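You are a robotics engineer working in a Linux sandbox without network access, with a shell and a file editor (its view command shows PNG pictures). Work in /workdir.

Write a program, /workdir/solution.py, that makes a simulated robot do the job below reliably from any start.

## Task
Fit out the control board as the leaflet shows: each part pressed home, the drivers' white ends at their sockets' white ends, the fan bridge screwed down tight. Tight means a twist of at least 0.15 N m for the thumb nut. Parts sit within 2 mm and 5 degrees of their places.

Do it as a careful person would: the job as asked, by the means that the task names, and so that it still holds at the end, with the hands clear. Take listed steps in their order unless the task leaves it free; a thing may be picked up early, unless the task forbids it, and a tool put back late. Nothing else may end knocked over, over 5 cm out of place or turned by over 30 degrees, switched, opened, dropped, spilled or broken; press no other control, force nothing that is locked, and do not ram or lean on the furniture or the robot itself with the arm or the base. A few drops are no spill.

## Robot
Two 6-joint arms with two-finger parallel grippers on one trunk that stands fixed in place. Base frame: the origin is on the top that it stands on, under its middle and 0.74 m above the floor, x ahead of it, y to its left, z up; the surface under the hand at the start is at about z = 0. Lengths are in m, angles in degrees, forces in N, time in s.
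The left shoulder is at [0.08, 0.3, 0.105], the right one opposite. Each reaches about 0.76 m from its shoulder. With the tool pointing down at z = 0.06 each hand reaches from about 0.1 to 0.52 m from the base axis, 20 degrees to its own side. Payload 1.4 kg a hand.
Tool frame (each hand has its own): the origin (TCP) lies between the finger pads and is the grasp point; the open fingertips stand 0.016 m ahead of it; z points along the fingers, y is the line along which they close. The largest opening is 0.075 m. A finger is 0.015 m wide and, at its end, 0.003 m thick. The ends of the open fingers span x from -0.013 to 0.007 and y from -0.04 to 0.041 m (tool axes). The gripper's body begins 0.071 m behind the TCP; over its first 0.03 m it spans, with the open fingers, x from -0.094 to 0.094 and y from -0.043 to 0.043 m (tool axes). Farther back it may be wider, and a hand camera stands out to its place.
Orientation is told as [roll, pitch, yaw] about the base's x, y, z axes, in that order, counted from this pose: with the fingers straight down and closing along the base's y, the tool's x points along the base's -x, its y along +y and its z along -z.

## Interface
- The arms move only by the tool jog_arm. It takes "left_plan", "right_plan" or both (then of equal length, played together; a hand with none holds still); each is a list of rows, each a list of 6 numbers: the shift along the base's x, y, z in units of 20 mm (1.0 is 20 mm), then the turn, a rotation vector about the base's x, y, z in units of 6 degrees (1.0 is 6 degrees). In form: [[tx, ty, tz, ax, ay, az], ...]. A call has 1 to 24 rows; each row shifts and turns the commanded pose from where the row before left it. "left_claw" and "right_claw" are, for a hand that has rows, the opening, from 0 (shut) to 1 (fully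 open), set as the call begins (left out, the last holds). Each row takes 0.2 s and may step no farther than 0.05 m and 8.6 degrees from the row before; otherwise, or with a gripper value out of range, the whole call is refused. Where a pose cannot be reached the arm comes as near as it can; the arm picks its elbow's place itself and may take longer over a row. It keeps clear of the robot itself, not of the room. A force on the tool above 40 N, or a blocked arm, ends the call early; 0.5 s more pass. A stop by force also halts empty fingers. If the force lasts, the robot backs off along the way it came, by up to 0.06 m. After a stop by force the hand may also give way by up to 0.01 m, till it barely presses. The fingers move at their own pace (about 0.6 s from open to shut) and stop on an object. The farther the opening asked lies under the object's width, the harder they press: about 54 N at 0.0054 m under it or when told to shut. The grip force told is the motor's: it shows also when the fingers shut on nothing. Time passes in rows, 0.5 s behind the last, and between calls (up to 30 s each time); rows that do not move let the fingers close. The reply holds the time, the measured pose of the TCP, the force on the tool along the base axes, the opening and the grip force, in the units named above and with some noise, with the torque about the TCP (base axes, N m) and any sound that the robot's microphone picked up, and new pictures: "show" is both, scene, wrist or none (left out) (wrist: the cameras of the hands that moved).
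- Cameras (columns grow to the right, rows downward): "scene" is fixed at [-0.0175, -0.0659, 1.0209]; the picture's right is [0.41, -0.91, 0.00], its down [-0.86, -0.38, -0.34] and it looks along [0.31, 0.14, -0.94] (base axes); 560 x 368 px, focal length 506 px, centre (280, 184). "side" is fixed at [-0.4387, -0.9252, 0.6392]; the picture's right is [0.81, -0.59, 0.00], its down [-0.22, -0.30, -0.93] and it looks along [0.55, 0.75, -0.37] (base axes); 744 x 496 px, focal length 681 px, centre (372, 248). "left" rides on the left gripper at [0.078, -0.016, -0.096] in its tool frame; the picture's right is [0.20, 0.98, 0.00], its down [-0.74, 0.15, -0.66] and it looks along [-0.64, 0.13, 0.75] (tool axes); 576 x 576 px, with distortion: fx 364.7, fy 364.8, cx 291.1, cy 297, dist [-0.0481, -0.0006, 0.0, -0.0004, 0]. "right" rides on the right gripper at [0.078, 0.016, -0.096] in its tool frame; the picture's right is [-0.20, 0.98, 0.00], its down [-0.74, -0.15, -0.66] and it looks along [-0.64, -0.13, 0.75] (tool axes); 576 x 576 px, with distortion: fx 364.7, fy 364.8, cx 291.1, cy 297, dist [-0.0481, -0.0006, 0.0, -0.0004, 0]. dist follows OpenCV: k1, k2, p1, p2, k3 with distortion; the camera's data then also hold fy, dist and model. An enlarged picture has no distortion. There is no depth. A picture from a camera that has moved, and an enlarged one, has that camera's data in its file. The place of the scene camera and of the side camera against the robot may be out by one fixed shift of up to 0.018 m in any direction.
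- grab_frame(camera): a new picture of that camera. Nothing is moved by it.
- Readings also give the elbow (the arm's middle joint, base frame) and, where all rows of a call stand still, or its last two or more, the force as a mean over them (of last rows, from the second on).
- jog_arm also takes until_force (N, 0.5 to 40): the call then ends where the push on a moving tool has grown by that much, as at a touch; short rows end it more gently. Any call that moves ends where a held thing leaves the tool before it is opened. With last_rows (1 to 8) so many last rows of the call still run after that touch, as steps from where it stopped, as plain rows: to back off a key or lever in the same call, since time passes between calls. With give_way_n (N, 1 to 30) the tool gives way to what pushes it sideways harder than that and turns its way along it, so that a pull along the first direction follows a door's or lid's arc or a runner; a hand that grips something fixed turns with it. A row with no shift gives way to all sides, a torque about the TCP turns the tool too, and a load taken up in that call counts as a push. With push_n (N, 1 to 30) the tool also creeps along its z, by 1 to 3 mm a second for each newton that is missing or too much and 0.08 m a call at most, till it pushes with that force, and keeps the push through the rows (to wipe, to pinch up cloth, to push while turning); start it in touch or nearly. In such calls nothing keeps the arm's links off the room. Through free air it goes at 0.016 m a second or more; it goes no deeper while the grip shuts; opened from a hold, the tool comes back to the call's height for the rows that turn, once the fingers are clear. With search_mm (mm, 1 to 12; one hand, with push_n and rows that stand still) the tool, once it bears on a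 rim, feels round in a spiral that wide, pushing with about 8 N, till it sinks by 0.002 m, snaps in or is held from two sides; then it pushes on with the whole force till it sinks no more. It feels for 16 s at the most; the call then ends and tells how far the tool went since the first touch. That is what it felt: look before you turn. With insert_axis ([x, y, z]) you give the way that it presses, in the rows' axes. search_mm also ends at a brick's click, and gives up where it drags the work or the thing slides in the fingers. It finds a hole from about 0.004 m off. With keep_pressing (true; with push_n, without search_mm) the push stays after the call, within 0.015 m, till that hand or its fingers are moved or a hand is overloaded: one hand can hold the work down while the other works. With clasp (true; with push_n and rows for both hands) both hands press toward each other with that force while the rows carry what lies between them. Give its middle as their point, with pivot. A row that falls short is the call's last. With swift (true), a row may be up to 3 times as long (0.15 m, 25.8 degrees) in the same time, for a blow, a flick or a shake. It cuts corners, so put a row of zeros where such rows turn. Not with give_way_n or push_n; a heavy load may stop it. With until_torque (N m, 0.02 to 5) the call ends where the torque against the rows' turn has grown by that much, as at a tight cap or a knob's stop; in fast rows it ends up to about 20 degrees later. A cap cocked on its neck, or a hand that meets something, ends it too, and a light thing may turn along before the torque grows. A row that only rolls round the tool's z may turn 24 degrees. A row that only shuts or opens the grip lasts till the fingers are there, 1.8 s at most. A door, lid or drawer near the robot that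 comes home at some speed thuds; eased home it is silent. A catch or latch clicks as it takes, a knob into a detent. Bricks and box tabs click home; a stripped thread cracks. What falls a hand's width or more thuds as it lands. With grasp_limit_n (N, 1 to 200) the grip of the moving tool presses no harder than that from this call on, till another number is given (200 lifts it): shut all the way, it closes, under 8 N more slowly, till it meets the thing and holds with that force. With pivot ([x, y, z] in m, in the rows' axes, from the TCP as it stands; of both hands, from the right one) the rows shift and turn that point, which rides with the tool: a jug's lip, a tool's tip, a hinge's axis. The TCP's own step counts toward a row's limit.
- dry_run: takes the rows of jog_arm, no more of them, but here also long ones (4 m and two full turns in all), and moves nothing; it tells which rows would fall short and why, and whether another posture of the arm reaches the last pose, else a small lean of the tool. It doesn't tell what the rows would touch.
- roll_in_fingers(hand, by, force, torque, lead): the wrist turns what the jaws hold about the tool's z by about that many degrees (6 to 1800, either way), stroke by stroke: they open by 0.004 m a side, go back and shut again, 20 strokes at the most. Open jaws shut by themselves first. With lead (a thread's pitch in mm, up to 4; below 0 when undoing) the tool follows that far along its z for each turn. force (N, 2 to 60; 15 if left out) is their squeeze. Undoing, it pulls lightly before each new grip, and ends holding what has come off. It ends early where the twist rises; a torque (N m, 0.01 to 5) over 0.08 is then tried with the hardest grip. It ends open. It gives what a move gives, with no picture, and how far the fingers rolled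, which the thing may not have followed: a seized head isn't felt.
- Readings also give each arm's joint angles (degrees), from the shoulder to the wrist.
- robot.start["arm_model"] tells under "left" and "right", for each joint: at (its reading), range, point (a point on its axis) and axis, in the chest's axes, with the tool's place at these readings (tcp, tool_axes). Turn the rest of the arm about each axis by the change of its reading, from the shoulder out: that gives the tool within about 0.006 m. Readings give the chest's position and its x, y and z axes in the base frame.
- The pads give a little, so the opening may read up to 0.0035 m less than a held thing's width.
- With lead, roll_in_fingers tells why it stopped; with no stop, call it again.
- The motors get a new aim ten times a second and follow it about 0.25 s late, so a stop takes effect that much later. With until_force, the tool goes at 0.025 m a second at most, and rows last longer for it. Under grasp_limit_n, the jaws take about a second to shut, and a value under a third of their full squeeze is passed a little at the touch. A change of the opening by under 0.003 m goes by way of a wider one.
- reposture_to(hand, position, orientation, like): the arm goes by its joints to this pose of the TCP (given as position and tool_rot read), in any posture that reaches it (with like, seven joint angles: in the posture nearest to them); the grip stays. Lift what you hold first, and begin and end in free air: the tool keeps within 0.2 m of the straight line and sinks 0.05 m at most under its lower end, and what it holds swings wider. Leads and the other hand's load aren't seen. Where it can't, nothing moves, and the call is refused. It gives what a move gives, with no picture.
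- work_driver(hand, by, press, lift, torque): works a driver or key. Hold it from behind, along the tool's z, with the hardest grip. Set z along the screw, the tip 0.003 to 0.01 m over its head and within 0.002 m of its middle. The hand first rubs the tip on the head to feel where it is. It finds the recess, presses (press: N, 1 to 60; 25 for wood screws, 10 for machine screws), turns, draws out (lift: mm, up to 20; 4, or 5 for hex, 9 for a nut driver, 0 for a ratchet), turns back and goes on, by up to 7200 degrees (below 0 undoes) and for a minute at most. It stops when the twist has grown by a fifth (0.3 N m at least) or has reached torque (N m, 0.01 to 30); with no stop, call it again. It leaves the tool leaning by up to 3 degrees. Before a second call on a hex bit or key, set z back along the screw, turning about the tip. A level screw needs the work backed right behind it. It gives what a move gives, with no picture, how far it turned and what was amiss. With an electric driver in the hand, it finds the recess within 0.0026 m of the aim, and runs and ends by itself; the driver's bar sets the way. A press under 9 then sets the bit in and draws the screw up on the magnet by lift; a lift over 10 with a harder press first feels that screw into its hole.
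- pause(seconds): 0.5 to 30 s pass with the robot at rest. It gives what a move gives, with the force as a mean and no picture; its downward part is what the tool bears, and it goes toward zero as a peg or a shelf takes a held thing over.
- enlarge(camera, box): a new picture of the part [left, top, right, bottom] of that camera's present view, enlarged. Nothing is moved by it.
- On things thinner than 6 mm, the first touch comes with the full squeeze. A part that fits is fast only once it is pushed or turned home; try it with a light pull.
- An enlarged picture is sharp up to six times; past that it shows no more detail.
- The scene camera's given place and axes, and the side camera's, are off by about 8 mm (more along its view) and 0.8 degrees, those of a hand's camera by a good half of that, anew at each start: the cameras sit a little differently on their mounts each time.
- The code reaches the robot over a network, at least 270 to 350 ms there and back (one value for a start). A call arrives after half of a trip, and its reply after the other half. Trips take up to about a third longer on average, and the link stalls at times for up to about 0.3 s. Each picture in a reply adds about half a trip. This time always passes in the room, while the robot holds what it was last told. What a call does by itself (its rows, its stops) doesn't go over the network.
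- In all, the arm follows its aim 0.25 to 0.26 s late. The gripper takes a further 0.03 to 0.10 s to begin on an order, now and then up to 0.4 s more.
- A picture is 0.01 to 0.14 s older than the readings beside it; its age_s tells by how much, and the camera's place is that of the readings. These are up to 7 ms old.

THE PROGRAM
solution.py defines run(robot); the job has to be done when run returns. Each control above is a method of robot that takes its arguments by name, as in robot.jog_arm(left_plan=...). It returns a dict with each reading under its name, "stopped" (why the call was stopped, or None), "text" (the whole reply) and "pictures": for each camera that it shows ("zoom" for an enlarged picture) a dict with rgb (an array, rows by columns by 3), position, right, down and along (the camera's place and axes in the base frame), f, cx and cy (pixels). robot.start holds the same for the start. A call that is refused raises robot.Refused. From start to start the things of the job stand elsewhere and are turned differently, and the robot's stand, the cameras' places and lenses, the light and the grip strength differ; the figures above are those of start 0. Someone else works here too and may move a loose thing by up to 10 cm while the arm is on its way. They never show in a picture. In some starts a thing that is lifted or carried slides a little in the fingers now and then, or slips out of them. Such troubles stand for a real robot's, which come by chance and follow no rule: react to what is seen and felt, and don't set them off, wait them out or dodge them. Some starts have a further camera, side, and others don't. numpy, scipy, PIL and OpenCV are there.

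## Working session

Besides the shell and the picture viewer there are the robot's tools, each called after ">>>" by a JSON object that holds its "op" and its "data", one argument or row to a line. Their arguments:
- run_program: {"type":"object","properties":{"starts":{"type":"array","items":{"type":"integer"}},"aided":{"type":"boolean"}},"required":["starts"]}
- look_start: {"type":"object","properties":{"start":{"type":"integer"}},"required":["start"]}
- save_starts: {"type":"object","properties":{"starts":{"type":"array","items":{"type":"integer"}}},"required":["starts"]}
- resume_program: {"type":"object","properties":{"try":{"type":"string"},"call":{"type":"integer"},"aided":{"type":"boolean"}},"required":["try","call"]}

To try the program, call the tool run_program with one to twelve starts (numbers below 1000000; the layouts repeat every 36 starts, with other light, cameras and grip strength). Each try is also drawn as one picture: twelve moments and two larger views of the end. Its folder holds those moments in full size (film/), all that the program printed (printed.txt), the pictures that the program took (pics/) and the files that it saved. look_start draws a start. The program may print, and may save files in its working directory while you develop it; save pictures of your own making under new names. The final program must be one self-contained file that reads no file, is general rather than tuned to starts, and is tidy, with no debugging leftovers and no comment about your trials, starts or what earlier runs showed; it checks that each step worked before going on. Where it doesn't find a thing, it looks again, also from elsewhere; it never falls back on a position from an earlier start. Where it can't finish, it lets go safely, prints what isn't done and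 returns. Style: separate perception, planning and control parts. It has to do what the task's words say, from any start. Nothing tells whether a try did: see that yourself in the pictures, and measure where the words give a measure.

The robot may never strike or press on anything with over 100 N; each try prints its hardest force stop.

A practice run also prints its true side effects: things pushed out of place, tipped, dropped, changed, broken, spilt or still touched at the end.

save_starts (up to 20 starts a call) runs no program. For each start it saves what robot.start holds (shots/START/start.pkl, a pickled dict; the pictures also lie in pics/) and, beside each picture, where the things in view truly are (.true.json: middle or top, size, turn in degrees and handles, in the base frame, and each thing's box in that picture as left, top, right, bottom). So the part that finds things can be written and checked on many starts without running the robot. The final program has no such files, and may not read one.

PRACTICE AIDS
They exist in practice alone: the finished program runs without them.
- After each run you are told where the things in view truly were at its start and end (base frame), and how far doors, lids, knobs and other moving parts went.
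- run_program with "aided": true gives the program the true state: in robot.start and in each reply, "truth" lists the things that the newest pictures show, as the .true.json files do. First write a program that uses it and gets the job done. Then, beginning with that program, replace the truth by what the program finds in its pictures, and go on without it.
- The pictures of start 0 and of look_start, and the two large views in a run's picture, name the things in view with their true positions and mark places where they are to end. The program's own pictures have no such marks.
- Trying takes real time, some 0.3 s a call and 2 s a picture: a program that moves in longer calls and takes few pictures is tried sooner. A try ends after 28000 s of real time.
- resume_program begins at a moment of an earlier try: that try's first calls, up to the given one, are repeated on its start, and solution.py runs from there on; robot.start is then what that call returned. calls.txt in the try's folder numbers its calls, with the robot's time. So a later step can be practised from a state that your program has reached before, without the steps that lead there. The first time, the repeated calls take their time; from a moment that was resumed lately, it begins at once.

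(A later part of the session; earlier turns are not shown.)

```bash
cd /workdir && cat src/45_parts.py src/46_bench.py
```

```text
# ======================================================================================
# Perception: the parts and what else lies about
# ======================================================================================

@dataclass(eq=False)
class Part:
    """A part as last seen; `covariance` tells how sure its pose is."""
    kind: Kind
    pose: np.ndarray
    covariance: np.ndarray
    home: bool = False
    setbacks: int = 0

    @property
    def middle(self):
        return apply(self.pose, self.kind.shape.centre)

    @property
    def corners(self):
        return apply(self.pose, self.kind.shape.corners)


@dataclass
class Sighting:
    """A part fitted to pictures, the evidence for it, and the least share of its edges that they show."""
    part: Part
    evidence: float
    support: float


def like_poses(kind, where):
    return np.array([where @ pose(rotation=rot(EZ * turn)) for turn in kind.turns])


def offset_from(kind, where, wanted):
    """How a part's pose differs from a wanted one, whichever way round it may be: shift and turn."""
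    return min((difference(where, each) for each in like_poses(kind, wanted)), key=lambda step: np.linalg.norm(step[3:]))


def loosened(covariance, shift, turn):
    return covariance + np.linalg.inv(belief(shift, turn))


def rotations_of(kind):
    ups = kind.rests if len(kind.rests) == 1 else (EZ, -EZ, EX, -EX, EY, -EY)
    span = kind.turns[1] if len(kind.turns) > 1 else 360
    step = min(15, 260 / kind.shape.reach)
    return [rot(EZ * heading) @ rot_between(up, EZ) for up in ups
            for heading in np.arange(0, span if up[2] else 360, step)]


def fit_in_views(views, kind, start, reach=2.5):
    """Fits a part in several views (view, blockers) in turn."""
    where, covariance, evidence, support = start, np.linalg.inv(belief(8, 8)), 0.0, []
    for view, blockers in views:
        fit = fit_shape(view, kind.shape, where, np.linalg.inv(covariance), reach * max(1, kind.shape.reach / 35), blockers)
        where, covariance = fit.pose, loosened(np.linalg.inv(fit.information), 0.8, 0.5)
        evidence += fit.evidence + COLOUR_WEIGHT * colour_evidence(view, kind, where, blockers)
        support.append(fit.support)
    return Sighting(Part(kind, where, covariance), evidence, min(support))


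def identify(views, kinds, centre, radius=12.0):
    """The parts of these kinds that may lie round a point, the likeliest first."""
    found = []
    for kind, first in itertools.product(kinds, range(len(views))[-2:]):
        ordered = views[first:] + views[:first]
        view, blockers = ordered[0]
        starts = search_part(view, kind, centre, rotations_of(kind), radius, blockers, keep=6)
        found += [fit_in_views(ordered, kind, start) for start in starts]
    if found:
        best = max(found, key=lambda sighting: sighting.evidence).part
        turned = [rot(axis * 180) for axis in np.eye(3)] if len(best.kind.rests) > 1 else []
        middle = pose(best.kind.shape.centre)
        found += [fit_in_views(views, best.kind, best.pose @ middle @ pose(rotation=turn) @ inv(middle)) for turn in turned]
    return sorted(found, key=lambda sighting: -sighting.evidence)


def lead_of(sightings):
    """By how much evidence the first sighting beats the best that is turned otherwise."""
    best = sightings[0]
    rivals = [other.evidence for other in sightings
              if np.linalg.norm(offset_from(best.part.kind, other.part.pose, best.part.pose)[3:]) > 30]
    return best.evidence - max(rivals, default=0.0)


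def track(view, kind, expected, prior, blockers, radius=9.0):
    """Fits a part that is about where it is expected, and searches round there if it fits badly."""
    fit = fit_shape(view, kind.shape, expected, prior, 3.0, blockers)
    if fit.support < 0.65:
        rotations = [rot(turn) @ expected[:3, :3] for turn in (np.zeros(3), *(10 * np.eye(3)), *(-10 * np.eye(3)))]
        for start in search_part(view, kind, apply(expected, kind.shape.centre), rotations, radius, blockers):
            other = fit_shape(view, kind.shape, start, prior / 6, 2.5, blockers, expected=expected)
            fit = other if other.evidence > fit.evidence + 10 else fit
    return fit


# ======================================================================================
# Perception: maps of the bench
# ======================================================================================

CELL = 2.0
CELLS = np.stack(np.meshgrid(np.arange(0, 720, CELL), np.arange(-540, 540, CELL), indexing="ij"), -1)
NOWHERE = np.zeros(CELLS.shape[:2], bool)
WORK_AREA = (CELLS[..., 0] > 50) & (CELLS[..., 0] < 590) & (np.abs(CELLS[..., 1]) < 384)


def at_level(height):
    return np.dstack([CELLS, np.full(NOWHERE.shape, float(height))])


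def cell_of(points):
    """Row and column of the cells under points."""
    return tuple(np.clip(((points[..., k] - CELLS[0, 0, k]) / CELL + 0.5).astype(int), 0, NOWHERE.shape[k] - 1) for k in (0, 1))


def distance_to(mask):
    return np.minimum(cv2.distanceTransform(np.uint8(~mask), cv2.DIST_L2, 5), 1000) * CELL


def grown(mask, by):
    return distance_to(mask) <= by if by > 0 else distance_to(~mask) > -by


def hull_of(points):
    corners = cv2.convexHull(np.int32((points[:, :2] - CELLS[0, 0])[:, ::-1] / CELL + 0.5))
    return cv2.fillConvexPoly(np.zeros(NOWHERE.shape, np.uint8), corners, 1) > 0


def regions_of(mask, least):
    """The connected regions of a mask that are larger than so many mm2."""
    _, labels, stats, _ = cv2.connectedComponentsWithStats(np.uint8(mask), connectivity=4)
    return [labels == k for k in np.flatnonzero(stats[:, cv2.CC_STAT_AREA] * CELL ** 2 > least) if k]


def union(masks):
    return np.any([NOWHERE, *masks], axis=0)


def clear_pixels(view, blockers):
    """A mask, a sixth of the picture's size, of where the view isn't blocked."""
    grid = np.stack(np.meshgrid(*(np.arange(0, size, 6.0) for size in view.size)), -1)
    clear = ~view.hidden(grid.reshape(-1, 2), np.inf, blockers).reshape(grid.shape[:2])
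    return cv2.erode(np.uint8(clear), np.ones((3, 3)), borderValue=0) > 0


def in_sight(view, clear, points):
    """Which points show in a view with these clear pixels, and not too slantwise."""
    columns, rows = np.moveaxis(np.clip(view.pixels(points) / 6 + 0.5, 0, len(clear) - 1).astype(int), -1, 0)
    return clear[rows, columns] & (unit(view.camera[:3, 3] - points)[..., 2] > 0.62)


class Chart:
    """A wide view redrawn as a map: what it shows, where the bench is bare, and where leaflets stand."""

    def __init__(self, view, blockers):
        self.view, self.blockers, self.clear = view, blockers, clear_pixels(view, blockers)
        self.shown = in_sight(view, self.clear, at_level(0))
        self.image = image = self.level(0)
        brightness, saturation = image.mean(2), np.ptp(image, axis=2) / (image.max(2) + 1)
        slope = np.sqrt(sum(np.sum(cv2.Sobel(image, cv2.CV_32F, a, 1 - a) ** 2, axis=2) for a in (0, 1)) / 3) / 8
        smooth = self.shown & (slope < 0.035 * brightness + 0.5)
        self.ground = np.percentile(np.r_[brightness[smooth & (saturation < 0.25)], 100], 35)
        dull = (saturation < 0.58) & (brightness > 0.55 * self.ground) & (brightness < 1.4 * self.ground)
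        self.pale = self.shown & (brightness > 1.35 * self.ground) & (saturation < 0.3)
        paper = grown(grown(self.pale & (CELLS[..., 0] > 430), 3), -3)
        self.paper = union(hull_of(CELLS[region]) for region in regions_of(grown(grown(paper, -3), 3), 3000))
        self.bare = union(regions_of(smooth & dull & ~self.paper, 800))

    def level(self, height):
        return sample(self.view.blurred(1.0), self.view.pixels(at_level(height)))

    def shadow(self, corners, height):
        """The cells at this height in whose direction the view shows a thing with these corners."""
        eye = self.view.camera[:3, 3]
        return hull_of(eye + (corners - eye) * (height - eye[2]) / np.minimum(corners[:, 2:] - eye[2], -20))

    def marks(self, kind):
        """How much each cell looks like this kind of part, and the height at which the cells are taken."""
        if kind.colour is None:
            height = kind.shape.hi[:, 2].max()
            grey = self.level(height).mean(2)
            rings = [cv2.warpAffine(grey, np.c_[np.eye(2), offset / CELL], grey.shape[::-1]) for offset in circle(0, 0, 14, 12)]
            ring = np.min(rings, axis=0)
            return np.clip(1 - grey / (ring + 1), 0, 1) * (ring > 1.2 * self.ground), height
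        image = self.level(10)
        behind = cv2.medianBlur(np.uint8(image), 25).astype(np.float32)
        apart = np.linalg.norm(image - behind, axis=2) > 0.25 * np.linalg.norm(behind, axis=2)
        return likeness(image, kind.colour) * apart, 10

    def seeds(self, kind, known):
        """Points where such a part may lie, the likeliest first, away from known things (their corners)."""
        marks, height = self.marks(kind)
        visible = in_sight(self.view, self.clear, at_level(height))
        marked = (marks > 0.3) & visible & ~self.paper & ~grown(union(self.shadow(corners, height) for corners in known), 3)
        usable, seeds = grown(visible, -10) & WORK_AREA, []
        for region in regions_of(grown(marked, 2), 0):
            middle, worth = CELLS[region].mean(0), np.sum(marks[region]) * CELL ** 2
            if np.ptp(CELLS[region], axis=0).max() < 62 and usable[cell_of(middle)] and worth > (35 if kind.colour else 4):
                seeds.append((worth, self.view.on_level(self.view.pixels(np.r_[middle, height]), 10)))
        return [point for _, point in sorted(seeds, key=lambda seed: -seed[0])[:6]]


def top_view(shape, material, heading):
    """A pattern to match a shape by from above: positive on this material, negative round the shape."""
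    span = np.arange(-int(shape.reach / 4 + 3), int(shape.reach / 4 + 4)) * 4.0
    grid = np.stack(np.meshgrid(span, span, indexing="ij"), -1)
    face, _ = shape.cast(pose((0, 0, 1e4), rot(EX * 180)) @ pose(rotation=rot(EZ * heading)), grid.reshape(-1, 2) * (1e-4, -1e-4))
    face = face.reshape(grid.shape[:2])
    inside = (face >= 0) & (shape.face_materials[face] == MATERIAL_INDEX[material])
    other = (cv2.dilate(np.uint8(face >= 0), np.ones((5, 5))) > 0) & ~inside
    return np.float32(inside / inside.sum() - other / other.sum())


@lru_cache(maxsize=None)
def top_views(shape, material):
    return [(heading, top_view(shape, material, heading)) for heading in range(0, 180, 4)]


def find_flat(charts, shape, material):
    """Fits a large flat thing where the charts together show its colour; None if they don't."""
    alike = [chart.pale & ~chart.paper if material == "metal" else likeness(chart.image, material) * chart.shown for chart in charts]
    layer = np.float32(np.sum(alike, axis=0) / np.maximum(np.sum([chart.shown for chart in charts], axis=0), 1))[::2, ::2]
    options = []
    for heading, pattern in top_views(shape, material):
        scores = cv2.filter2D(layer, -1, pattern, borderType=cv2.BORDER_CONSTANT) * WORK_AREA[::2, ::2]
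        options.append((scores.max(), heading, CELLS[::2, ::2][np.unravel_index(scores.argmax(), scores.shape)]))
    score, heading, middle = max(options, key=lambda option: option[0])
    if score < 0.45:
        return None
    starts = [pose((*middle, 0), rot(EZ * (heading + turn))) for turn in (0, 180)]
    footprint = hull_of(apply(starts[0], shape.corners))
    chart = max(charts, key=lambda each: np.sum(each.shown & footprint))
    if np.sum(chart.shown & footprint) < 0.7 * footprint.sum():
        return None
    fits = [fit_shape(chart.view, shape, start, belief((8, 8, 1), (0.4, 0.4, 5)), 8, chart.blockers) for start in starts]
    best = max(fits, key=lambda fit: fit.evidence)
    return best if best.support > 0.45 else None


class Terrain:
    """What may stand on the bench besides the known things: low clutter, and leaflets that lean back."""
    HEIGHT, LEAN = 42.0, np.radians(21)

    def __init__(self):
        self.free, self.shown, self.paper = NOWHERE, NOWHERE, NOWHERE
        self.update()

    def update(self):
        clutter = grown(grown(~self.free, -5), 4)
        tall = clutter & (self.paper | ~self.shown & (CELLS[..., 0] > 470))
        self.to_clutter, self.to_tall = (distance_to(mask) - distance_to(~mask) for mask in (clutter, grown(grown(tall, -8), 8)))

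    def take(self, charts, known):
        """Takes in charts, and the corners of the things that are known."""
        explained = union(chart.shadow(corners, 0) & chart.shown for chart in charts for corners in known)
        explained |= union(hull_of(corners) for corners in known)
        self.free = union([self.free, grown(explained, 8), *(chart.bare for chart in charts)])
        self.shown = union([self.shown, *(chart.shown for chart in charts)])
        self.paper = union([self.paper, *(chart.paper for chart in charts)])
        self.update()

    def gaps(self, points):
        beside, above = self.to_clutter[cell_of(points)], points[..., 2] - self.HEIGHT
        low = np.hypot(np.maximum(beside, 0), np.maximum(above, 0)) + np.minimum(np.maximum(beside, above), 0)
        return np.minimum(low, self.to_tall[cell_of(points - EX * points[..., 2:] * np.tan(self.LEAN))] * np.cos(self.LEAN))


class Bench:
    """All that is known of the bench: the board, the other fixtures by their shapes, the parts and the terrain."""

    def __init__(self):
        self.fixtures, self.parts, self.terrain, self.last_seen = {}, [], Terrain(), {}

    @property
    def board(self):
        return self.fixtures[BOARD]

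    def missing(self, kind):
        return sum(each is kind for step in STEPS for _, each, _ in step) - sum(part.kind is kind for part in self.parts)

    def loose(self, kind=None):
        return [part for part in self.parts if not part.home and kind in (None, part.kind)]

    def add(self, part):
        """Takes in a part; if that makes one too many, it is the nearest of its kind, which has been moved."""
        if not self.missing(part.kind):
            if not self.loose(part.kind):
                return
            self.parts.remove(min(self.loose(part.kind), key=lambda other: np.linalg.norm(other.middle - part.middle)))
        self.parts.append(part)

    def boxes(self, without=()):
        boxes = [box for shape, where in self.fixtures.items() for box in solid_boxes(shape, where)]
        for part in self.parts:
            if part not in without:
                boxes += (solid_boxes if part.kind is BRIDGE else bounding_boxes)(part.kind.shape, part.pose)
        return boxes

    def blockers(self, near, without=()):
        """The shapes that may hide something near a point."""
        things = [(part.kind.shape, part.pose) for part in self.parts if part not in without] + list(self.fixtures.items())
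        return [(shape, where) for shape, where in things
                if shape not in without and np.linalg.norm(apply(where, shape.centre) - near) < shape.reach + 60]

    def outlines(self):
        """The corners of each thing."""
        return [part.corners for part in self.parts] + [apply(where, shape.corners) for shape, where in self.fixtures.items()]

    def level_under(self, point):
        """The height of the table, or of the fixture's broad face that lies under a point."""
        levels = [0.0]
        for shape, where in self.fixtures.items():
            under = (np.abs(apply(inv(where), point) - (shape.lo + shape.hi) / 2) < (shape.hi - shape.lo) / 2)[:, :2].all(1)
            levels += list(shape.hi[under & ((shape.hi - shape.lo)[:, 0] > 100), 2] - shape.lo[:, 2].min())
        return max(levels)

    def ground(self, part):
        """Sets a part's height so that it rests on what is under it, if it nearly does."""
        lowest = part.corners[part.corners[:, 2].argmin()]
        drop = lowest[2] - self.level_under(lowest)
        if abs(drop) < 3.0:
            part.pose = shifted(part.pose, -EZ * drop)
```

```bash
cd /workdir && cat src/50_space.py src/55_grasps.py
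```

```text
# ======================================================================================
# Planning: free space, routes and viewpoints
# ======================================================================================

DOWN = np.diag([-1.0, 1.0, -1.0])


def box_between(where, lo, hi):
    """A box is the pose of its middle and its half sizes."""
    return where @ pose((np.asarray(lo) + hi) / 2), (np.asarray(hi, float) - lo) / 2


def bounding_boxes(shape, where):
    return [box_between(where, shape.lo.min(0), shape.hi.max(0))]


def solid_boxes(shape, where):
    return [box_between(where, lo, hi) for lo, hi in zip(shape.lo, shape.hi) if hi[2] - lo[2] > 1.5]


def box_blockers(boxes):
    return [(Shape([block(0, 0, 2 * half[0], 2 * half[1], -half[2], half[2], "black")]), where) for where, half in boxes]


def box_gaps(points, radii, boxes, within):
    """For each set of spheres, the least distance to each box (`within` at most)."""
    gaps = np.full((len(points), len(boxes)), float(within))
    flat = points.reshape(-1, 3)
    owner, radii = np.repeat(np.arange(len(points)), points.shape[1]), np.tile(radii, len(points))
    low = np.flatnonzero(flat[:, 2] - radii < 50 + within)
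    sets = [(flat[rows], owner[rows], radii[rows], flat[rows].T.copy()) for rows in (low, slice(None))]
    for k, (where, half) in enumerate(boxes):
        middle, extent = where[:3, 3], np.abs(where[:3, :3]) @ half + within
        spots, owners, sizes, axes = sets[int(middle[2] + extent[2] > 50 + within)]
        near = np.flatnonzero(np.abs(axes[0] - middle[0]) < extent[0] + sizes)
        near = near[(np.abs(spots[near, 1:] - middle[1:]) < extent[1:] + sizes[near, None]).all(1)]
        beyond = np.abs((spots[near] - middle) @ where[:3, :3]) - half
        distance = np.linalg.norm(np.maximum(beyond, 0), axis=1) + np.minimum(beyond.max(1), 0)
        np.minimum.at(gaps[:, k], owners[near], distance - sizes[near])
    return gaps


def finger_points(opening, shut_to):
    """Points on the outer faces of the open fingers and on the edges of their inner faces when shut."""
    points = []
    for z in (16, 14.5, 11, 7, 3, -2, -8, -15, -23, -32, -41, -52, -69):
        back, front, inner, outer = (np.interp(-z, -FINGER[:, 0], column) for column in FINGER.T[1:])
        across = np.linspace(back, front, int((front - back) / (3.5 + 0.14 * (16 - z))) + 2)
        for side in (-1, 1):
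            points += [(x, side * (opening / 2 + outer), z) for x in across]
            points += [(x, side * (shut_to / 2 + inner), z) for x in (back, front)]
    return points


class Reach:
    """Where one arm can go, and how close it then comes to the things around; it shuns joints that gave trouble."""

    def __init__(self, model, terrain):
        self.model, self.kinematics, self.terrain, self.shunned = model, model.kinematics, terrain, []
        self.side = np.sign(self.kinematics.base[1])

    def hand(self, opening, shut_to=None, load=None):
        """Spheres in the tool's frame that cover the hand, and a load (shape, pose) in it."""
        points = finger_points(opening, opening if shut_to is None else shut_to)
        points += [(x, y, z) for x in (-94, -69, -44, -19, 6) for y in (-45, -22, 0, 22, 45) for z in (-69, -90)]
        points += list(apply(self.model.told_mount, list(itertools.product((-11, 0, 11), (-11, 0, 11), (0, -14, -28)))))
        points = np.array(points)
        radii = 0.03 * np.maximum(np.linalg.norm(points - (0, 0, 10), axis=1) - 20, 0)
        extra = [(-44, 0, -115, 34), (-44, 0, -140, 34), (10, 0, -135, 10), (35, 0, -128, 10), (60, 0, -120, 10)]
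        if load is not None:
            shape, where = load
            lo, hi = shape.lo.min(0), shape.hi.max(0)
            grid = itertools.product(*(np.linspace(a, b, int((b - a) / 14) + 2) for a, b in zip(lo, hi)))
            extra += [(*point, 0.5) for point in apply(where, list(grid))]
        return np.r_[np.c_[points, radii], extra]

    def limbs(self, tools):
        return apply(self.model.foot, self.kinematics.limbs(inv(self.model.foot) @ tools))

    def gaps(self, tools, hand, boxes, within):
        """Distances of hand and arm to each box, the terrain, the arm itself and the table, for a stack of tool poses."""
        points = np.einsum("kij,nj->kni", tools[:, :3, :3], hand[:, :3]) + tools[:, None, :3, 3]
        limbs = self.limbs(tools)
        forearm = [limbs[:, 1] + share * (limbs[:, 2] - limbs[:, 1]) for share in (0.3, 0.55, 0.8)]
        arm = np.concatenate([limbs[:, 1:], np.stack(forearm, 1)], 1)
        spheres, radii = np.concatenate([points, arm], 1), np.r_[hand[:, 3], 50, 46, 40, 42, 36, 36, 36]
        table = (spheres[..., 2] - radii).min(1)
        upper = limbs[:, 1] - limbs[:, 0]
        from_shoulder = points[:, ::4] - limbs[:, :1]
        share = np.clip(np.einsum("kni,ki->kn", from_shoulder, upper) / self.kinematics.upper ** 2, 0, 1)
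        own = (np.linalg.norm(from_shoulder - share[..., None] * upper[:, None], axis=2) - hand[::4, 3] - 38).min(1)
        terrain = (self.terrain.gaps(spheres) - radii).min(1)
        return np.minimum(np.c_[box_gaps(spheres, radii, boxes, within), terrain, own, table], within)

    def joint_costs(self, tools):
        joints = self.model.rough_joints(tools)
        margin = self.kinematics.margin(joints)
        shunned = sum(7.0 * (np.abs(joints - q).max(-1) < 12) for q in self.shunned)
        return np.where(margin > 2.5, (np.maximum(9 - margin, 0) / 6) ** 2 + shunned, np.inf)

    def costs(self, tools, hand, boxes, comfort=6.0, table=True):
        """How awkward each tool pose is: 0 in open space, infinite where it can't be had."""
        costs = self.joint_costs(tools)
        for rows in np.array_split(np.flatnonzero(np.isfinite(costs)), np.isfinite(costs).sum() // 400 + 1):
            if len(rows):
                gaps = self.gaps(tools[rows], hand, boxes, comfort)[:, :None if table else -1]
                costs[rows] += np.where(gaps.min(1) > 0.2, 2 * np.sum((1 - gaps / comfort) ** 2, axis=1), np.inf)
        return costs

    def limb_boxes(self, q, girth):
        limbs = self.limbs(self.model.tool(q))
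        return [box_between(pose(a, rot_between(EZ, b - a)), np.full(3, -girth), girth + EZ * np.linalg.norm(b - a))
                for a, b in zip(limbs[:-1], limbs[1:])]

    def bulk(self, q):
        """Boxes round the arm as it stands, for the other arm to keep clear of."""
        tool = self.model.tool(q)
        hand = [box_between(tool, (-100, -65, -150), (15, 65, 16)), box_between(tool, (0, -40, -140), (115, 40, -80))]
        return hand + self.limb_boxes(q, 45)

    def lifted(self, q, shift):
        """Joints with the tool shifted, as nearly as the arm can."""
        moved = self.kinematics.joints(shifted(self.kinematics.forward(q), shift))
        return np.clip(q if np.isnan(moved).any() else moved, *(self.kinematics.range + (1.5, -1.5)).T)

    def ways(self, start, goal, hand):
        """Ways from joints to joints: straight, then raised and drawn in more and more, then by detours."""
        steps = int(max(np.abs(goal - start).max() / 6, 2)) + 1
        swell = np.sin(np.linspace(0, np.pi, steps))[:, None]
        chance = np.random.default_rng(0)
        plain = [(np.zeros(6), *option) for option in sorted(itertools.product((0, 50, 110), (0, 48, 66, 100, 160)), key=sum)]
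        detours = [(chance.normal(0, 8 + k / 4, 6), 0, 66) for k in range(60)]
        for bulge, inward, level in plain + detours:
            way = [start]
            for q, share in zip(np.linspace(start, goal, steps) + swell * bulge, np.minimum(2 * swell, 1)):
                tool = self.model.tool(q)
                lowest = (apply(tool, hand[:, :3])[:, 2] - hand[:, 3]).min()
                outward = unit((tool[:3, 3] - self.kinematics.base) * (1, 1, 0))
                way.append(self.lifted(q, EZ * max(level - lowest, 0) - outward * inward * share))
            yield np.array(way + [goal])

    def route(self, start, goal, hand, boxes, margin=14.0):
        """The first way that keeps the margin, or else the clearest that will do."""
        best = (4 - margin, None)
        for way in self.ways(start, goal, hand):
            tools = np.array([self.model.tool(q) for q in resample(way, self.kinematics, 0.35)])
            gaps = self.gaps(tools, hand, boxes, margin).min(1)
            run = np.r_[0, np.cumsum(np.linalg.norm(np.diff(tools[:, :3, 3], axis=0), axis=1))]
            wanted = np.minimum(margin, np.minimum(gaps[0] + 0.2 * run, gaps[-1] + 0.2 * (run[-1] - run)) - 1)
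            slack = np.nan_to_num(gaps - wanted, nan=-99).min()
            if slack >= 0:
                return way
            best = max(best, (slack, way), key=lambda option: option[0])
        return best[1]

    def viewpoints(self, target, distances, boxes, margin=20.0, sight=(0.0, -0.33, 1.0)):
        """Tool poses from which the camera has a free sight of a point, and the directions of sight."""
        turns = itertools.product(range(-40, 50, 10), (-30, -15, 0, 15, 30), range(-180, 180, 20))
        rotations = Rotation.from_euler("yxz", list(turns), degrees=True).as_matrix() @ DOWN
        ray = self.model.mount[:3, :3] @ unit(np.array(sight))
        rotations = rotations[(rotations @ ray)[:, 2] < -0.6]
        tools = np.tile(np.eye(4), (len(distances), len(rotations), 1, 1))
        tools[..., :3, :3] = rotations
        for row, distance in zip(tools, distances):
            row[:, :3, 3] = target - rotations @ (self.model.mount[:3, 3] + ray * distance)
        tools = tools.reshape(-1, 4, 4)
        tools = tools[self.joint_costs(tools) < 0.3]
        tools = tools[self.gaps(tools, self.hand(FULL_OPENING)[::2], boxes, margin).min(1) >= margin]
        sights = tools[:, :3, :3] @ ray
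        along = target - sights[:, None] * np.arange(24, min(distances), 10)[:, None]
        apart = box_gaps(target[None, None], np.zeros(1), boxes, 9.0)[0] > 2
        free = (box_gaps(along, np.full(along.shape[1], 8.0), boxes, 1.0)[:, apart] > 0).all(1)
        return tools[free], sights[free]


def resample(way, kinematics, pace=1.0, ease=False):
    """Joint angles along a way, a row's step apart at most; with `ease`, gentler at both ends."""
    dense = np.concatenate([np.linspace(a, b, int(np.abs(b - a).max() / 2) + 1, endpoint=False)
                            for a, b in zip(way[:-1], way[1:])] + [way[-1:]])
    tools = [kinematics.forward(q) for q in dense]
    sizes = [max(np.divide(pose_gap(a, b), (40, 7.5)).max(), 1e-6) for a, b in zip(tools[:-1], tools[1:])]
    run = np.r_[0, np.cumsum(np.maximum(sizes, np.abs(np.diff(dense, axis=0)).max(1) / 10))] / pace
    count = int(np.ceil(run[-1])) + 2 * ease
    speeds = np.minimum(1.0, 0.35 * np.minimum(np.arange(count), np.arange(count)[::-1]) + 0.3) if ease else np.ones(count)
    marks = np.r_[0, np.cumsum(speeds)] / speeds.sum() * run[-1]
    return np.column_stack([np.interp(marks, run, column) for column in dense.T])


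# ======================================================================================
# Planning: grasps, and setting a part down to grasp it anew
# ======================================================================================

SPARE_OPENING, RELEASE_OPENING = 11.0, 5.0
SET_DOWN_COST = 8.0


@dataclass
class Grasps:
    """Tool poses in a part's frame; those of one `family` differ by a shift only."""
    poses: np.ndarray
    widths: np.ndarray
    costs: np.ndarray
    family: np.ndarray


@lru_cache(maxsize=None)
def grasps_of(kind):
    rows, upright = [], len(kind.rests) == 1
    leans = [0] if upright else np.arange(-180, 180, 5)
    places = np.array(list(itertools.product([0] if upright else np.arange(-12, 7, 2.0), np.arange(0, 19, 1.0 if upright else 1.5))))
    flips = (0,) if 180 in kind.turns else (0, 180)
    for family, ((heading, width, length, bottom, top), flip, lean) in enumerate(itertools.product(kind.holds, flips, leans)):
        closing = rot(EZ * (heading + flip)) @ EX
        approach = rot(closing * lean) @ -EZ
        R = np.column_stack([np.cross(closing, approach), closing, approach])
        grid = np.array(list(itertools.product(np.linspace(-0.47, 0.47, 15) * length, np.linspace(-0.47, 0.47, 15) * (top - bottom))))
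        face = (np.outer(grid[:, 0], np.cross(EZ, closing)) + np.outer(grid[:, 1], EZ)) @ R
        x, z = face[:, 0] + places[:, :1], face[:, 2] + places[:, 1:]
        back, front = (np.interp(-z, -FINGER[:, 0], FINGER[:, k]) for k in (1, 2))
        on_pad = (z < 15.5) & (z > -6) & (x > back + 0.5) & (x < front - 0.5)
        share = on_pad.mean(1) + 1e-6
        askew = np.abs(on_pad @ grid[:, 0]) / (share * len(grid))
        costs = (45 / (share * length * (top - bottom))) ** 2 + (askew / 4) ** 2 + 2.0 * (1 - share) ** 2
        costs += (min(abs(lean), 60) / 60) ** 2 + ((places[:, 1] - 9) / 14) ** 2
        for k in np.flatnonzero(costs < costs.min() + 2.8):
            origin = EZ * (top + bottom) / 2 - R @ (places[k, 0], 0, places[k, 1])
            rows.append((pose(origin, R), width, costs[k], family))
    return Grasps(*(np.array(column) for column in zip(*rows)))


def grasp_costs(reach, grasps, where, boxes, spare, among=True):
    """The cost of each grasp (or of those among them) on a part that has this pose."""
    costs = np.full(len(grasps.poses), np.inf)
    wanted = among & np.isfinite(floor_costs(grasps, where))
    for width in np.unique(grasps.widths[wanted]):
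        rows = np.flatnonzero(wanted & (grasps.widths == width))
        costs[rows] = reach.costs(where @ grasps.poses[rows], reach.hand(width + spare, width), boxes)
    return costs


def floor_costs(grasps, where):
    """The part of each grasp's cost that comes from the table alone, roughly."""
    corners = np.array([(-6.3, 15.5, 0), (6.2, 15, 0), (-94, -52, 3), (-94, -90, 4), (86, -89, 3), (104, -110, 4)])
    up = (where @ grasps.poses)[:, 2]
    gaps = (up[:, [0, 2]] @ corners[:, :2].T + up[:, 3:] - corners[:, 2]).min(1)
    return np.where(gaps > 0.2, 2 * np.maximum(1 - gaps / 6, 0) ** 2, np.inf)


def resting_pose(kind, spot, up, heading):
    R = rot(EZ * heading) @ rot_between(up, EZ)
    middle = R @ kind.shape.centre
    return pose((spot[0] - middle[0], spot[1] - middle[1], -(kind.shape.corners @ R[2]).min()), R)


@dataclass
class Move:
    """One arm takes a part from the source and leaves it at the target; `cost` counts later moves too."""
    cost: float
    arm: int
    grasp: np.ndarray
    width: float
    spare: float
    source: np.ndarray
    target: np.ndarray
    final: bool


class MovePlanner:
    """Finds the next move of a part toward its place; `boxes` holds the obstacles for each arm."""

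    def __init__(self, reaches, kind, boxes, spots, spare):
        self.reaches, self.kind, self.boxes, self.spots, self.spare = reaches, kind, boxes, spots, spare
        self.grasps = grasps_of(kind)

    def best_turns(self, where, cost_of):
        """For each arm and grasp, the least cost over the part's like poses, and the pose that has it."""
        poses = like_poses(self.kind, where)
        costs = np.array([[cost_of(reach, boxes, each) for reach, boxes in zip(self.reaches, self.boxes)] for each in poses])
        return costs.min(0), poses[costs.argmin(0)]

    def taking(self, where):
        return self.best_turns(where, lambda reach, boxes, each: grasp_costs(reach, self.grasps, each, boxes, self.spare))

    def seating(self, seat):
        def cost_of(reach, boxes, goal):
            home = grasp_costs(reach, self.grasps, goal, boxes, RELEASE_OPENING)
            partly = grasp_costs(reach, self.grasps, shifted(goal, EZ * (self.kind.pins - 4)), boxes, RELEASE_OPENING, np.isinf(home))
            return np.minimum(home, partly + 4)
        return self.best_turns(seat, cost_of)

    def cheapest(self, table, sources, target, final):
        arm, grasp = np.unravel_index(table.argmin(), table.shape)
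        return Move(float(table[arm, grasp]) + SET_DOWN_COST * (not final), arm, self.grasps.poses[grasp], self.grasps.widths[grasp],
                    self.spare, sources[arm, grasp], target[arm, grasp] if final else target, final)

    def through(self, values, sources, rests):
        """The cheapest way to each resting pose, given what each arm's grasps have cost so far."""
        moves = []
        for up in rests:
            poses = np.array([resting_pose(self.kind, spot, up, heading) for spot in self.spots for heading in range(0, 360, 20)])
            costs = np.full((len(poses),) + values.shape, np.inf, np.float32)
            for arm, (reach, boxes) in enumerate(zip(self.reaches, self.boxes)):
                total = values[arm] + self.grasps.costs + floor_costs(self.grasps, poses[0])
                order = np.argsort(total)[:np.isfinite(total).sum()]
                chosen = order[np.unique(self.grasps.family[order], return_index=True)[1]]
                for width in np.unique(self.grasps.widths[chosen]):
                    rows = chosen[self.grasps.widths[chosen] == width]
                    tools = (poses[:, None] @ self.grasps.poses[rows]).reshape(-1, 4, 4)
                    found = reach.costs(tools, reach.hand(width + SPARE_OPENING)[::-3], boxes, comfort=16, table=False)
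                    costs[:, arm, rows] = found.reshape(len(poses), -1) + total[rows]
            moves += [self.cheapest(table, sources, where, False) for where, table in zip(poses, costs)]
        return moves

    def aside(self, where):
        """The cheapest move that sets the part down elsewhere, or None."""
        moves = self.through(*self.taking(where), self.kind.rests) if self.spots else []
        return min((move for move in moves if move.cost < np.inf), key=lambda move: move.cost - 3 * move.target[2, 2], default=None)

    def toward(self, where, seat):
        """The first move of the cheapest plan of up to three moves, or None."""
        taking, sources = self.taking(where)
        seating, goals = self.seating(seat)
        best = self.cheapest(taking + self.grasps.costs + seating, sources, goals, True)
        if best.cost > 1.5 * SET_DOWN_COST and self.spots:
            firsts, lasts = self.through(taking, sources, self.kind.rests), self.through(seating, goals, self.kind.rests)
            onward = [last.cost - SET_DOWN_COST for last in lasts]
            best = min([best] + [replace(first, cost=first.cost + rest) for first, rest in zip(firsts, onward)], key=lambda move: move.cost)
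            for first in sorted(firsts, key=lambda move: move.cost)[:30:3]:
                if best.cost > max(first.cost + 1.5 * SET_DOWN_COST, 3.5 * SET_DOWN_COST):
                    seconds = self.through(*self.taking(first.target), self.kind.rests[:1])
                    rest = min(second.cost + rest for second, rest in zip(seconds, onward))
                    best = min(best, replace(first, cost=first.cost + rest), key=lambda move: move.cost)
        return best if best.cost < np.inf else None


def free_spots(boxes, terrain, near, radius, count=4):
    """Places on the table with most room round them, some way apart, where a part of this radius can lie."""
    grid = np.array(list(itertools.product(range(130, 460, 15), range(-330, 331, 15), [2.0])))
    room = np.minimum(box_gaps(grid[:, None], np.zeros(1), boxes, radius + 90).min(1), terrain.gaps(grid))
    worth = np.where(room > radius + 16, room - 0.1 * np.linalg.norm(grid - near, axis=1), -np.inf)
    spots = []
    while len(spots) < count and worth.max() > -np.inf:
        spots.append(grid[worth.argmax()])
        worth[np.linalg.norm(grid - spots[-1], axis=1) < 85] = -np.inf
    return spots
```

```bash
cd /workdir && cat src/60_control.py
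```

```text
# ======================================================================================
# Control: the arms
# ======================================================================================

class Setback(Exception):
    """A step did not go as planned and has to be tried afresh."""


class Arm:
    """One arm: its readings, its command, and moves that allow for the friction in its joints."""
    ROW = np.array([20.0, 20.0, 20.0, 6.0, 6.0, 6.0])
    PLAY = np.array([0.15, 0.05, 0.05, 0.05, 0.05, 0.05])
    FRICTION = np.array([0.42, 0.74, 0.62, 0.42, 0.5, 0.42])
    STEP_ERROR = np.array([0.15, 0.2, 0.18, 0.1, 0.1, 0.1])
    STIFFNESS = np.array([80.0, 80.0, 80.0, 40.0, 10.0, 10.0])  # N m per radian

    def __init__(self, robot, side, terrain):
        self.robot, self.side = robot, side
        start = robot.start
        self.lens = start["pictures"][side]
        self.kinematics = Kinematics(start["arm_model"][side], np.array(start["chest position"]))
        self.model = ArmModel(self.kinematics, inv(self.told_tool(start)) @ camera_pose(self.lens))
        self.reach = Reach(self.model, terrain)
        self.q, self.play, self.trim = self.kinematics.joints(self.told_tool(start)), np.zeros(6), np.eye(4)
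        self.aim, self.in_step = self.q, False
        self.lead = {-1: -self.FRICTION, 1: self.FRICTION.copy()}
        self.load, self.held, self.gripped = None, np.eye(4), 0.0  # the part in the fingers, its pose there, their gap
        self.take(start)

    # Readings

    def told_tool(self, reply):
        turn = Rotation.from_euler("xyz", reply[self.side + "_tool_rot"], degrees=True).as_matrix()
        return pose(np.array(reply[self.side + "_position"]) * 1000, turn @ DOWN)

    def note(self, told_tool):
        q = self.kinematics.joints(told_tool)
        self.play, self.q = np.clip(self.play + (q - self.q) / self.PLAY, -1, 1), q

    def take(self, reply):
        self.note(self.told_tool(reply))
        self.gap = reply[self.side + "_finger_gap"] * 1000
        return reply

    @property
    def tool(self):
        return self.trim @ self.model.tool(self.q, self.play)

    @property
    def carried(self):
        return self.tool @ self.held

    def joints_for(self, tool):
        q = self.model.joints(inv(self.trim) @ tool, self.play)
        if self.kinematics.margin(q) < -3:
            raise Setback(f"the {self.side} arm can't reach there")
        return q

    def view(self, point=None, radius=0.0):
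        """A picture of the whole field of the hand's camera, or enlarged round a point."""
        box = np.array([0, 0, 576, 576])
        if point is not None:
            local = apply(inv(self.tool @ self.model.mount), point)
            half = np.clip(self.lens["f"] * radius / local[2], 48, 288)
            slopes = local[:2] / local[2]
            middle = self.lens["f"] * slopes * (1 - 0.048 * slopes @ slopes) + (self.lens["cx"], self.lens["cy"])
            box = np.tile(np.round(np.clip(middle, half, 576 - half) - half), 2) + np.repeat([0, np.floor(2 * half)], 2)
        picture = self.robot.enlarge(camera=self.side, box=[int(v) for v in np.clip(box, 0, 576)])["pictures"]["zoom"]
        self.note(camera_pose(picture) @ inv(self.model.told_mount))
        return View(picture, self.tool @ self.model.mount)

    def blockers(self):
        """What of the hand stands in its camera's way."""
        return [(gripper_shape(round(self.gap)), self.tool)] + ([(self.load.kind.shape, self.carried)] if self.load else [])

    # Commands

    def call(self, control, **arguments):
        try:
            return self.take(getattr(self.robot, control)(**arguments))
        except self.robot.Refused as refusal:
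            raise Setback(f"the {self.side} arm refused: {refusal}") from None

    def jog(self, path, opening=None):
        """Commands the joints along a path, a row or more for each point of it."""
        path = [self.aim, *np.clip(path, self.kinematics.range[:, 0] + 0.3, self.kinematics.range[:, 1] - 0.3)]
        path = np.concatenate([resample(np.array(pair), self.kinematics, 1.12)[1:] for pair in zip(path[:-1], path[1:])])
        claw = {} if opening is None else {self.side + "_claw": float(np.clip(opening / FULL_OPENING, 0, 1))}
        for first in range(0, len(path), 24):
            tools = [self.kinematics.forward(q) for q in [self.aim, *path[first:first + 24]]]
            rows = [(difference(b, a) / self.ROW).round(7).tolist() for a, b in zip(tools[:-1], tools[1:])]
            reply = self.call("jog_arm", **{self.side + "_plan": rows}, **claw)
            self.aim = path[first:first + 24][-1]
            if reply["stopped"] or "out of reach" in reply["text"]:
                self.aim, self.in_step = self.q, False
                raise Setback(f"the {self.side} arm stopped early: {reply['stopped'] or 'out of reach'}")
        return reply

    def restart(self):
        """Goes by the joints to where it stands; after that the command is exactly known again."""
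        q = np.clip(self.q, self.kinematics.range[:, 0] + 2, self.kinematics.range[:, 1] - 2)
        tool = self.kinematics.forward(q)
        angles = Rotation.from_matrix(tool[:3, :3] @ DOWN).as_euler("xyz", degrees=True)
        self.in_step = True
        self.call("reposture_to", hand=self.side, position=(tool[:3, 3] / 1000).tolist(), orientation=angles.tolist(),
                  like=np.insert(q, 2, 0.0).tolist())
        self.aim = q

    def slack(self):
        """The command's lead on the joints at which they have no urge either way."""
        return (self.lead[1] + self.lead[-1]) / 2

    def follow(self, way, pace=1.0, opening=None, dwell=2):
        """Moves along joint waypoints, leading each joint by its friction, and then relaxes."""
        path = resample(np.array(way), self.kinematics, pace, ease=np.abs(way[-1] - way[0]).max() > 3)
        ways, leads = np.zeros(6), []
        for move in np.diff(path, axis=0):
            ways = np.where(np.abs(move) > 0.02, np.sign(move), ways)
            leads.append(np.select([ways > 0, ways < 0], [self.lead[1], self.lead[-1]], self.slack()))
        commands = path[1:] + leads
        self.jog([*commands, *[commands[-1]] * dwell, path[-1] + self.slack()], opening)

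    def glide(self, tool, pace=0.3):
        """Moves the tool along a straight line."""
        start = self.tool
        step = difference(tool, start)
        count = int(np.linalg.norm(step[:3]) / 10) + 1
        self.follow([self.q] + [self.joints_for(nudged(start, step * (k + 1) / count)) for k in range(count)], pace)

    def rise(self, shift, pace=0.3):
        """Shifts the tool as nearly as the arm can."""
        self.follow([self.q] + [self.reach.lifted(self.q, shift * share) for share in (0.25, 0.5, 0.75, 1)], pace, dwell=1)

    def nudge(self, step):
        """Turns the joints by small amounts, and learns from how far they went."""
        before = self.q
        self.follow([before, before + step])
        for joint in np.flatnonzero(np.abs(step) > 0.02):
            way = int(np.sign(step[joint]))
            lead = self.lead[way][joint] + np.clip(0.4 * (before[joint] + step[joint] - self.q[joint]), -0.1, 0.1)
            self.lead[way][joint] = way * np.clip(way * lead, 0.45 * self.FRICTION[joint], 1.5 * self.FRICTION[joint])

    def settle(self, tool, tolerance, point=(0, 0, 0), rounds=5):
        """Brings a point of the tool to its goal with as few and as light joints as will do; tells if it is there."""
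        tolerance = np.asarray(tolerance, float)
        for remaining in range(rounds, -1, -1):
            now = self.tool @ pose(point)
            error = difference(tool @ pose(point), now) / tolerance
            if np.abs(error).max() <= 1 or not remaining:
                return np.abs(error).max() <= 1
            J = self.kinematics.jacobian(self.q + self.model.errors[:6], now[:3, 3]) / tolerance[:, None]
            options = []
            for used in itertools.product((0.0, 1.0), repeat=6):
                A = J * used
                step = np.linalg.solve(A.T @ A + 0.01 * np.eye(6), A.T @ error)
                options.append((np.sum((error - A @ step) ** 2) + np.sum((A * self.STEP_ERROR) ** 2) + 1e6 * (not any(used)), step))
            self.nudge(min(options, key=lambda option: option[0])[1])

    def raised(self, tool, height):
        """The pose from which the shoulder alone brings the tool down by this height to the one given."""
        q = self.joints_for(tool)
        q[1] += height / self.kinematics.jacobian(q, tool[:3, 3])[2, 1]
        return self.trim @ self.model.tool(q, self.play)

    def lower(self, level):
        """Lowers the tool to a level, or till it rests lightly on something, by the shoulder alone."""
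        rate = self.kinematics.jacobian(self.q, self.tool[:3, 3])[2, 1]
        command, way = self.q + self.slack(), -np.sign(rate)
        command[1] = self.q[1] + way * 0.7 * self.FRICTION[1]
        for attempt in range(4):
            above, before = self.tool[2, 3] - level, self.q[1]
            if above < 0.5:
                break
            command[1] -= 0.9 * min(above, 2.5 if attempt else np.inf) / rate
            self.jog([*np.linspace(self.aim, command, int(above / 2.5) + 2)[1:], command])
            if way * (command[1] - self.q[1]) > self.FRICTION[1] + 0.6 and abs(self.q[1] - before) < 0.15 + (not attempt) * 9:
                break

    def push(self, force, point):
        """Bears down on a point with so many newtons; tells whether a part was heard to snap home."""
        lever = np.degrees(self.kinematics.jacobian(self.q, point)[2]) / 1000
        command = self.q + self.slack() - np.degrees(force * lever / self.STIFFNESS)
        return "snap" in self.jog([(self.aim + command) / 2, command, command, command])["text"]

    def relax(self, opening=None):
        """Lets go of any push, and sets the fingers."""
        self.jog(np.linspace(self.aim, self.q + self.slack(), 4)[[1, 2, 3]] if opening is None else [self.q + self.slack()] * 3, opening)

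    def roll(self, **options):
        reply = self.call("roll_in_fingers", hand=self.side, **options)
        self.aim, self.in_step = self.q, False
        return reply


class Trunk:
    """Both arms; it takes them through free air."""

    def __init__(self, robot, bench):
        self.bench = bench
        self.arms = [Arm(robot, side, bench.terrain) for side in ("left", "right")]
        self.body = [box_between(pose(), (-55, -55, 0), (55, 55, 95)), box_between(pose((0, 0, 60), rot(EY * -19)), (-25, -25, 0), (20, 25, 600)),
                     box_between(pose(), (-150, -260, 0), (0, 260, 150))]
        for arm in self.arms:
            foot = pose((*arm.kinematics.base[:2], 0))
            self.body += [box_between(foot, (-45, -45, 0), (55, 45, 140)), box_between(foot, (-40, -103, 0), (40, 103, 6))]

    def other(self, arm):
        return self.arms[arm is self.arms[0]]

    def nearest(self, point):
        """The arms, first the one that suits a point best."""
        return sorted(self.arms, key=lambda arm: 70 * self.is_parked(arm) - 2 * arm.reach.side * point[1])

    def parking(self, arm):
        return arm.kinematics.joints(pose((270, 420 * arm.reach.side, 170), rot(EZ * 25 * arm.reach.side) @ DOWN))

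    def is_parked(self, arm):
        return np.abs(arm.q - self.parking(arm)).max() < 5

    def boxes(self, arm, without=(), parked=True):
        """Everything besides the terrain that this arm has to keep clear of."""
        other = self.other(arm)
        return self.bench.boxes([*without, arm.load]) + self.body + other.reach.bulk(self.parking(other) if parked else other.q)

    def park(self, arm):
        if not self.is_parked(arm):
            self.move(arm, self.parking(arm))

    def travel(self, arm, goal, opening=None):
        """Takes an arm to these joints, after the other has got out of the way."""
        self.park(self.other(arm))
        self.move(arm, goal, opening)

    def move(self, arm, goal, opening=None):
        hand = arm.reach.hand(max(arm.gap, opening or 0), load=arm.load and (arm.load.kind.shape, arm.held))
        try:
            if not arm.in_step:
                arm.restart()
            way = arm.reach.route(arm.q, goal, hand, self.boxes(arm, parked=False))
            if way is None:
                raise Setback(f"no clear way for the {arm.side} arm")
            arm.trim = np.eye(4)
            arm.follow(way, 0.8 if arm.load else 1.0, opening, dwell=1)
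        except Setback:
            arm.reach.shunned.append(goal)
            raise
```

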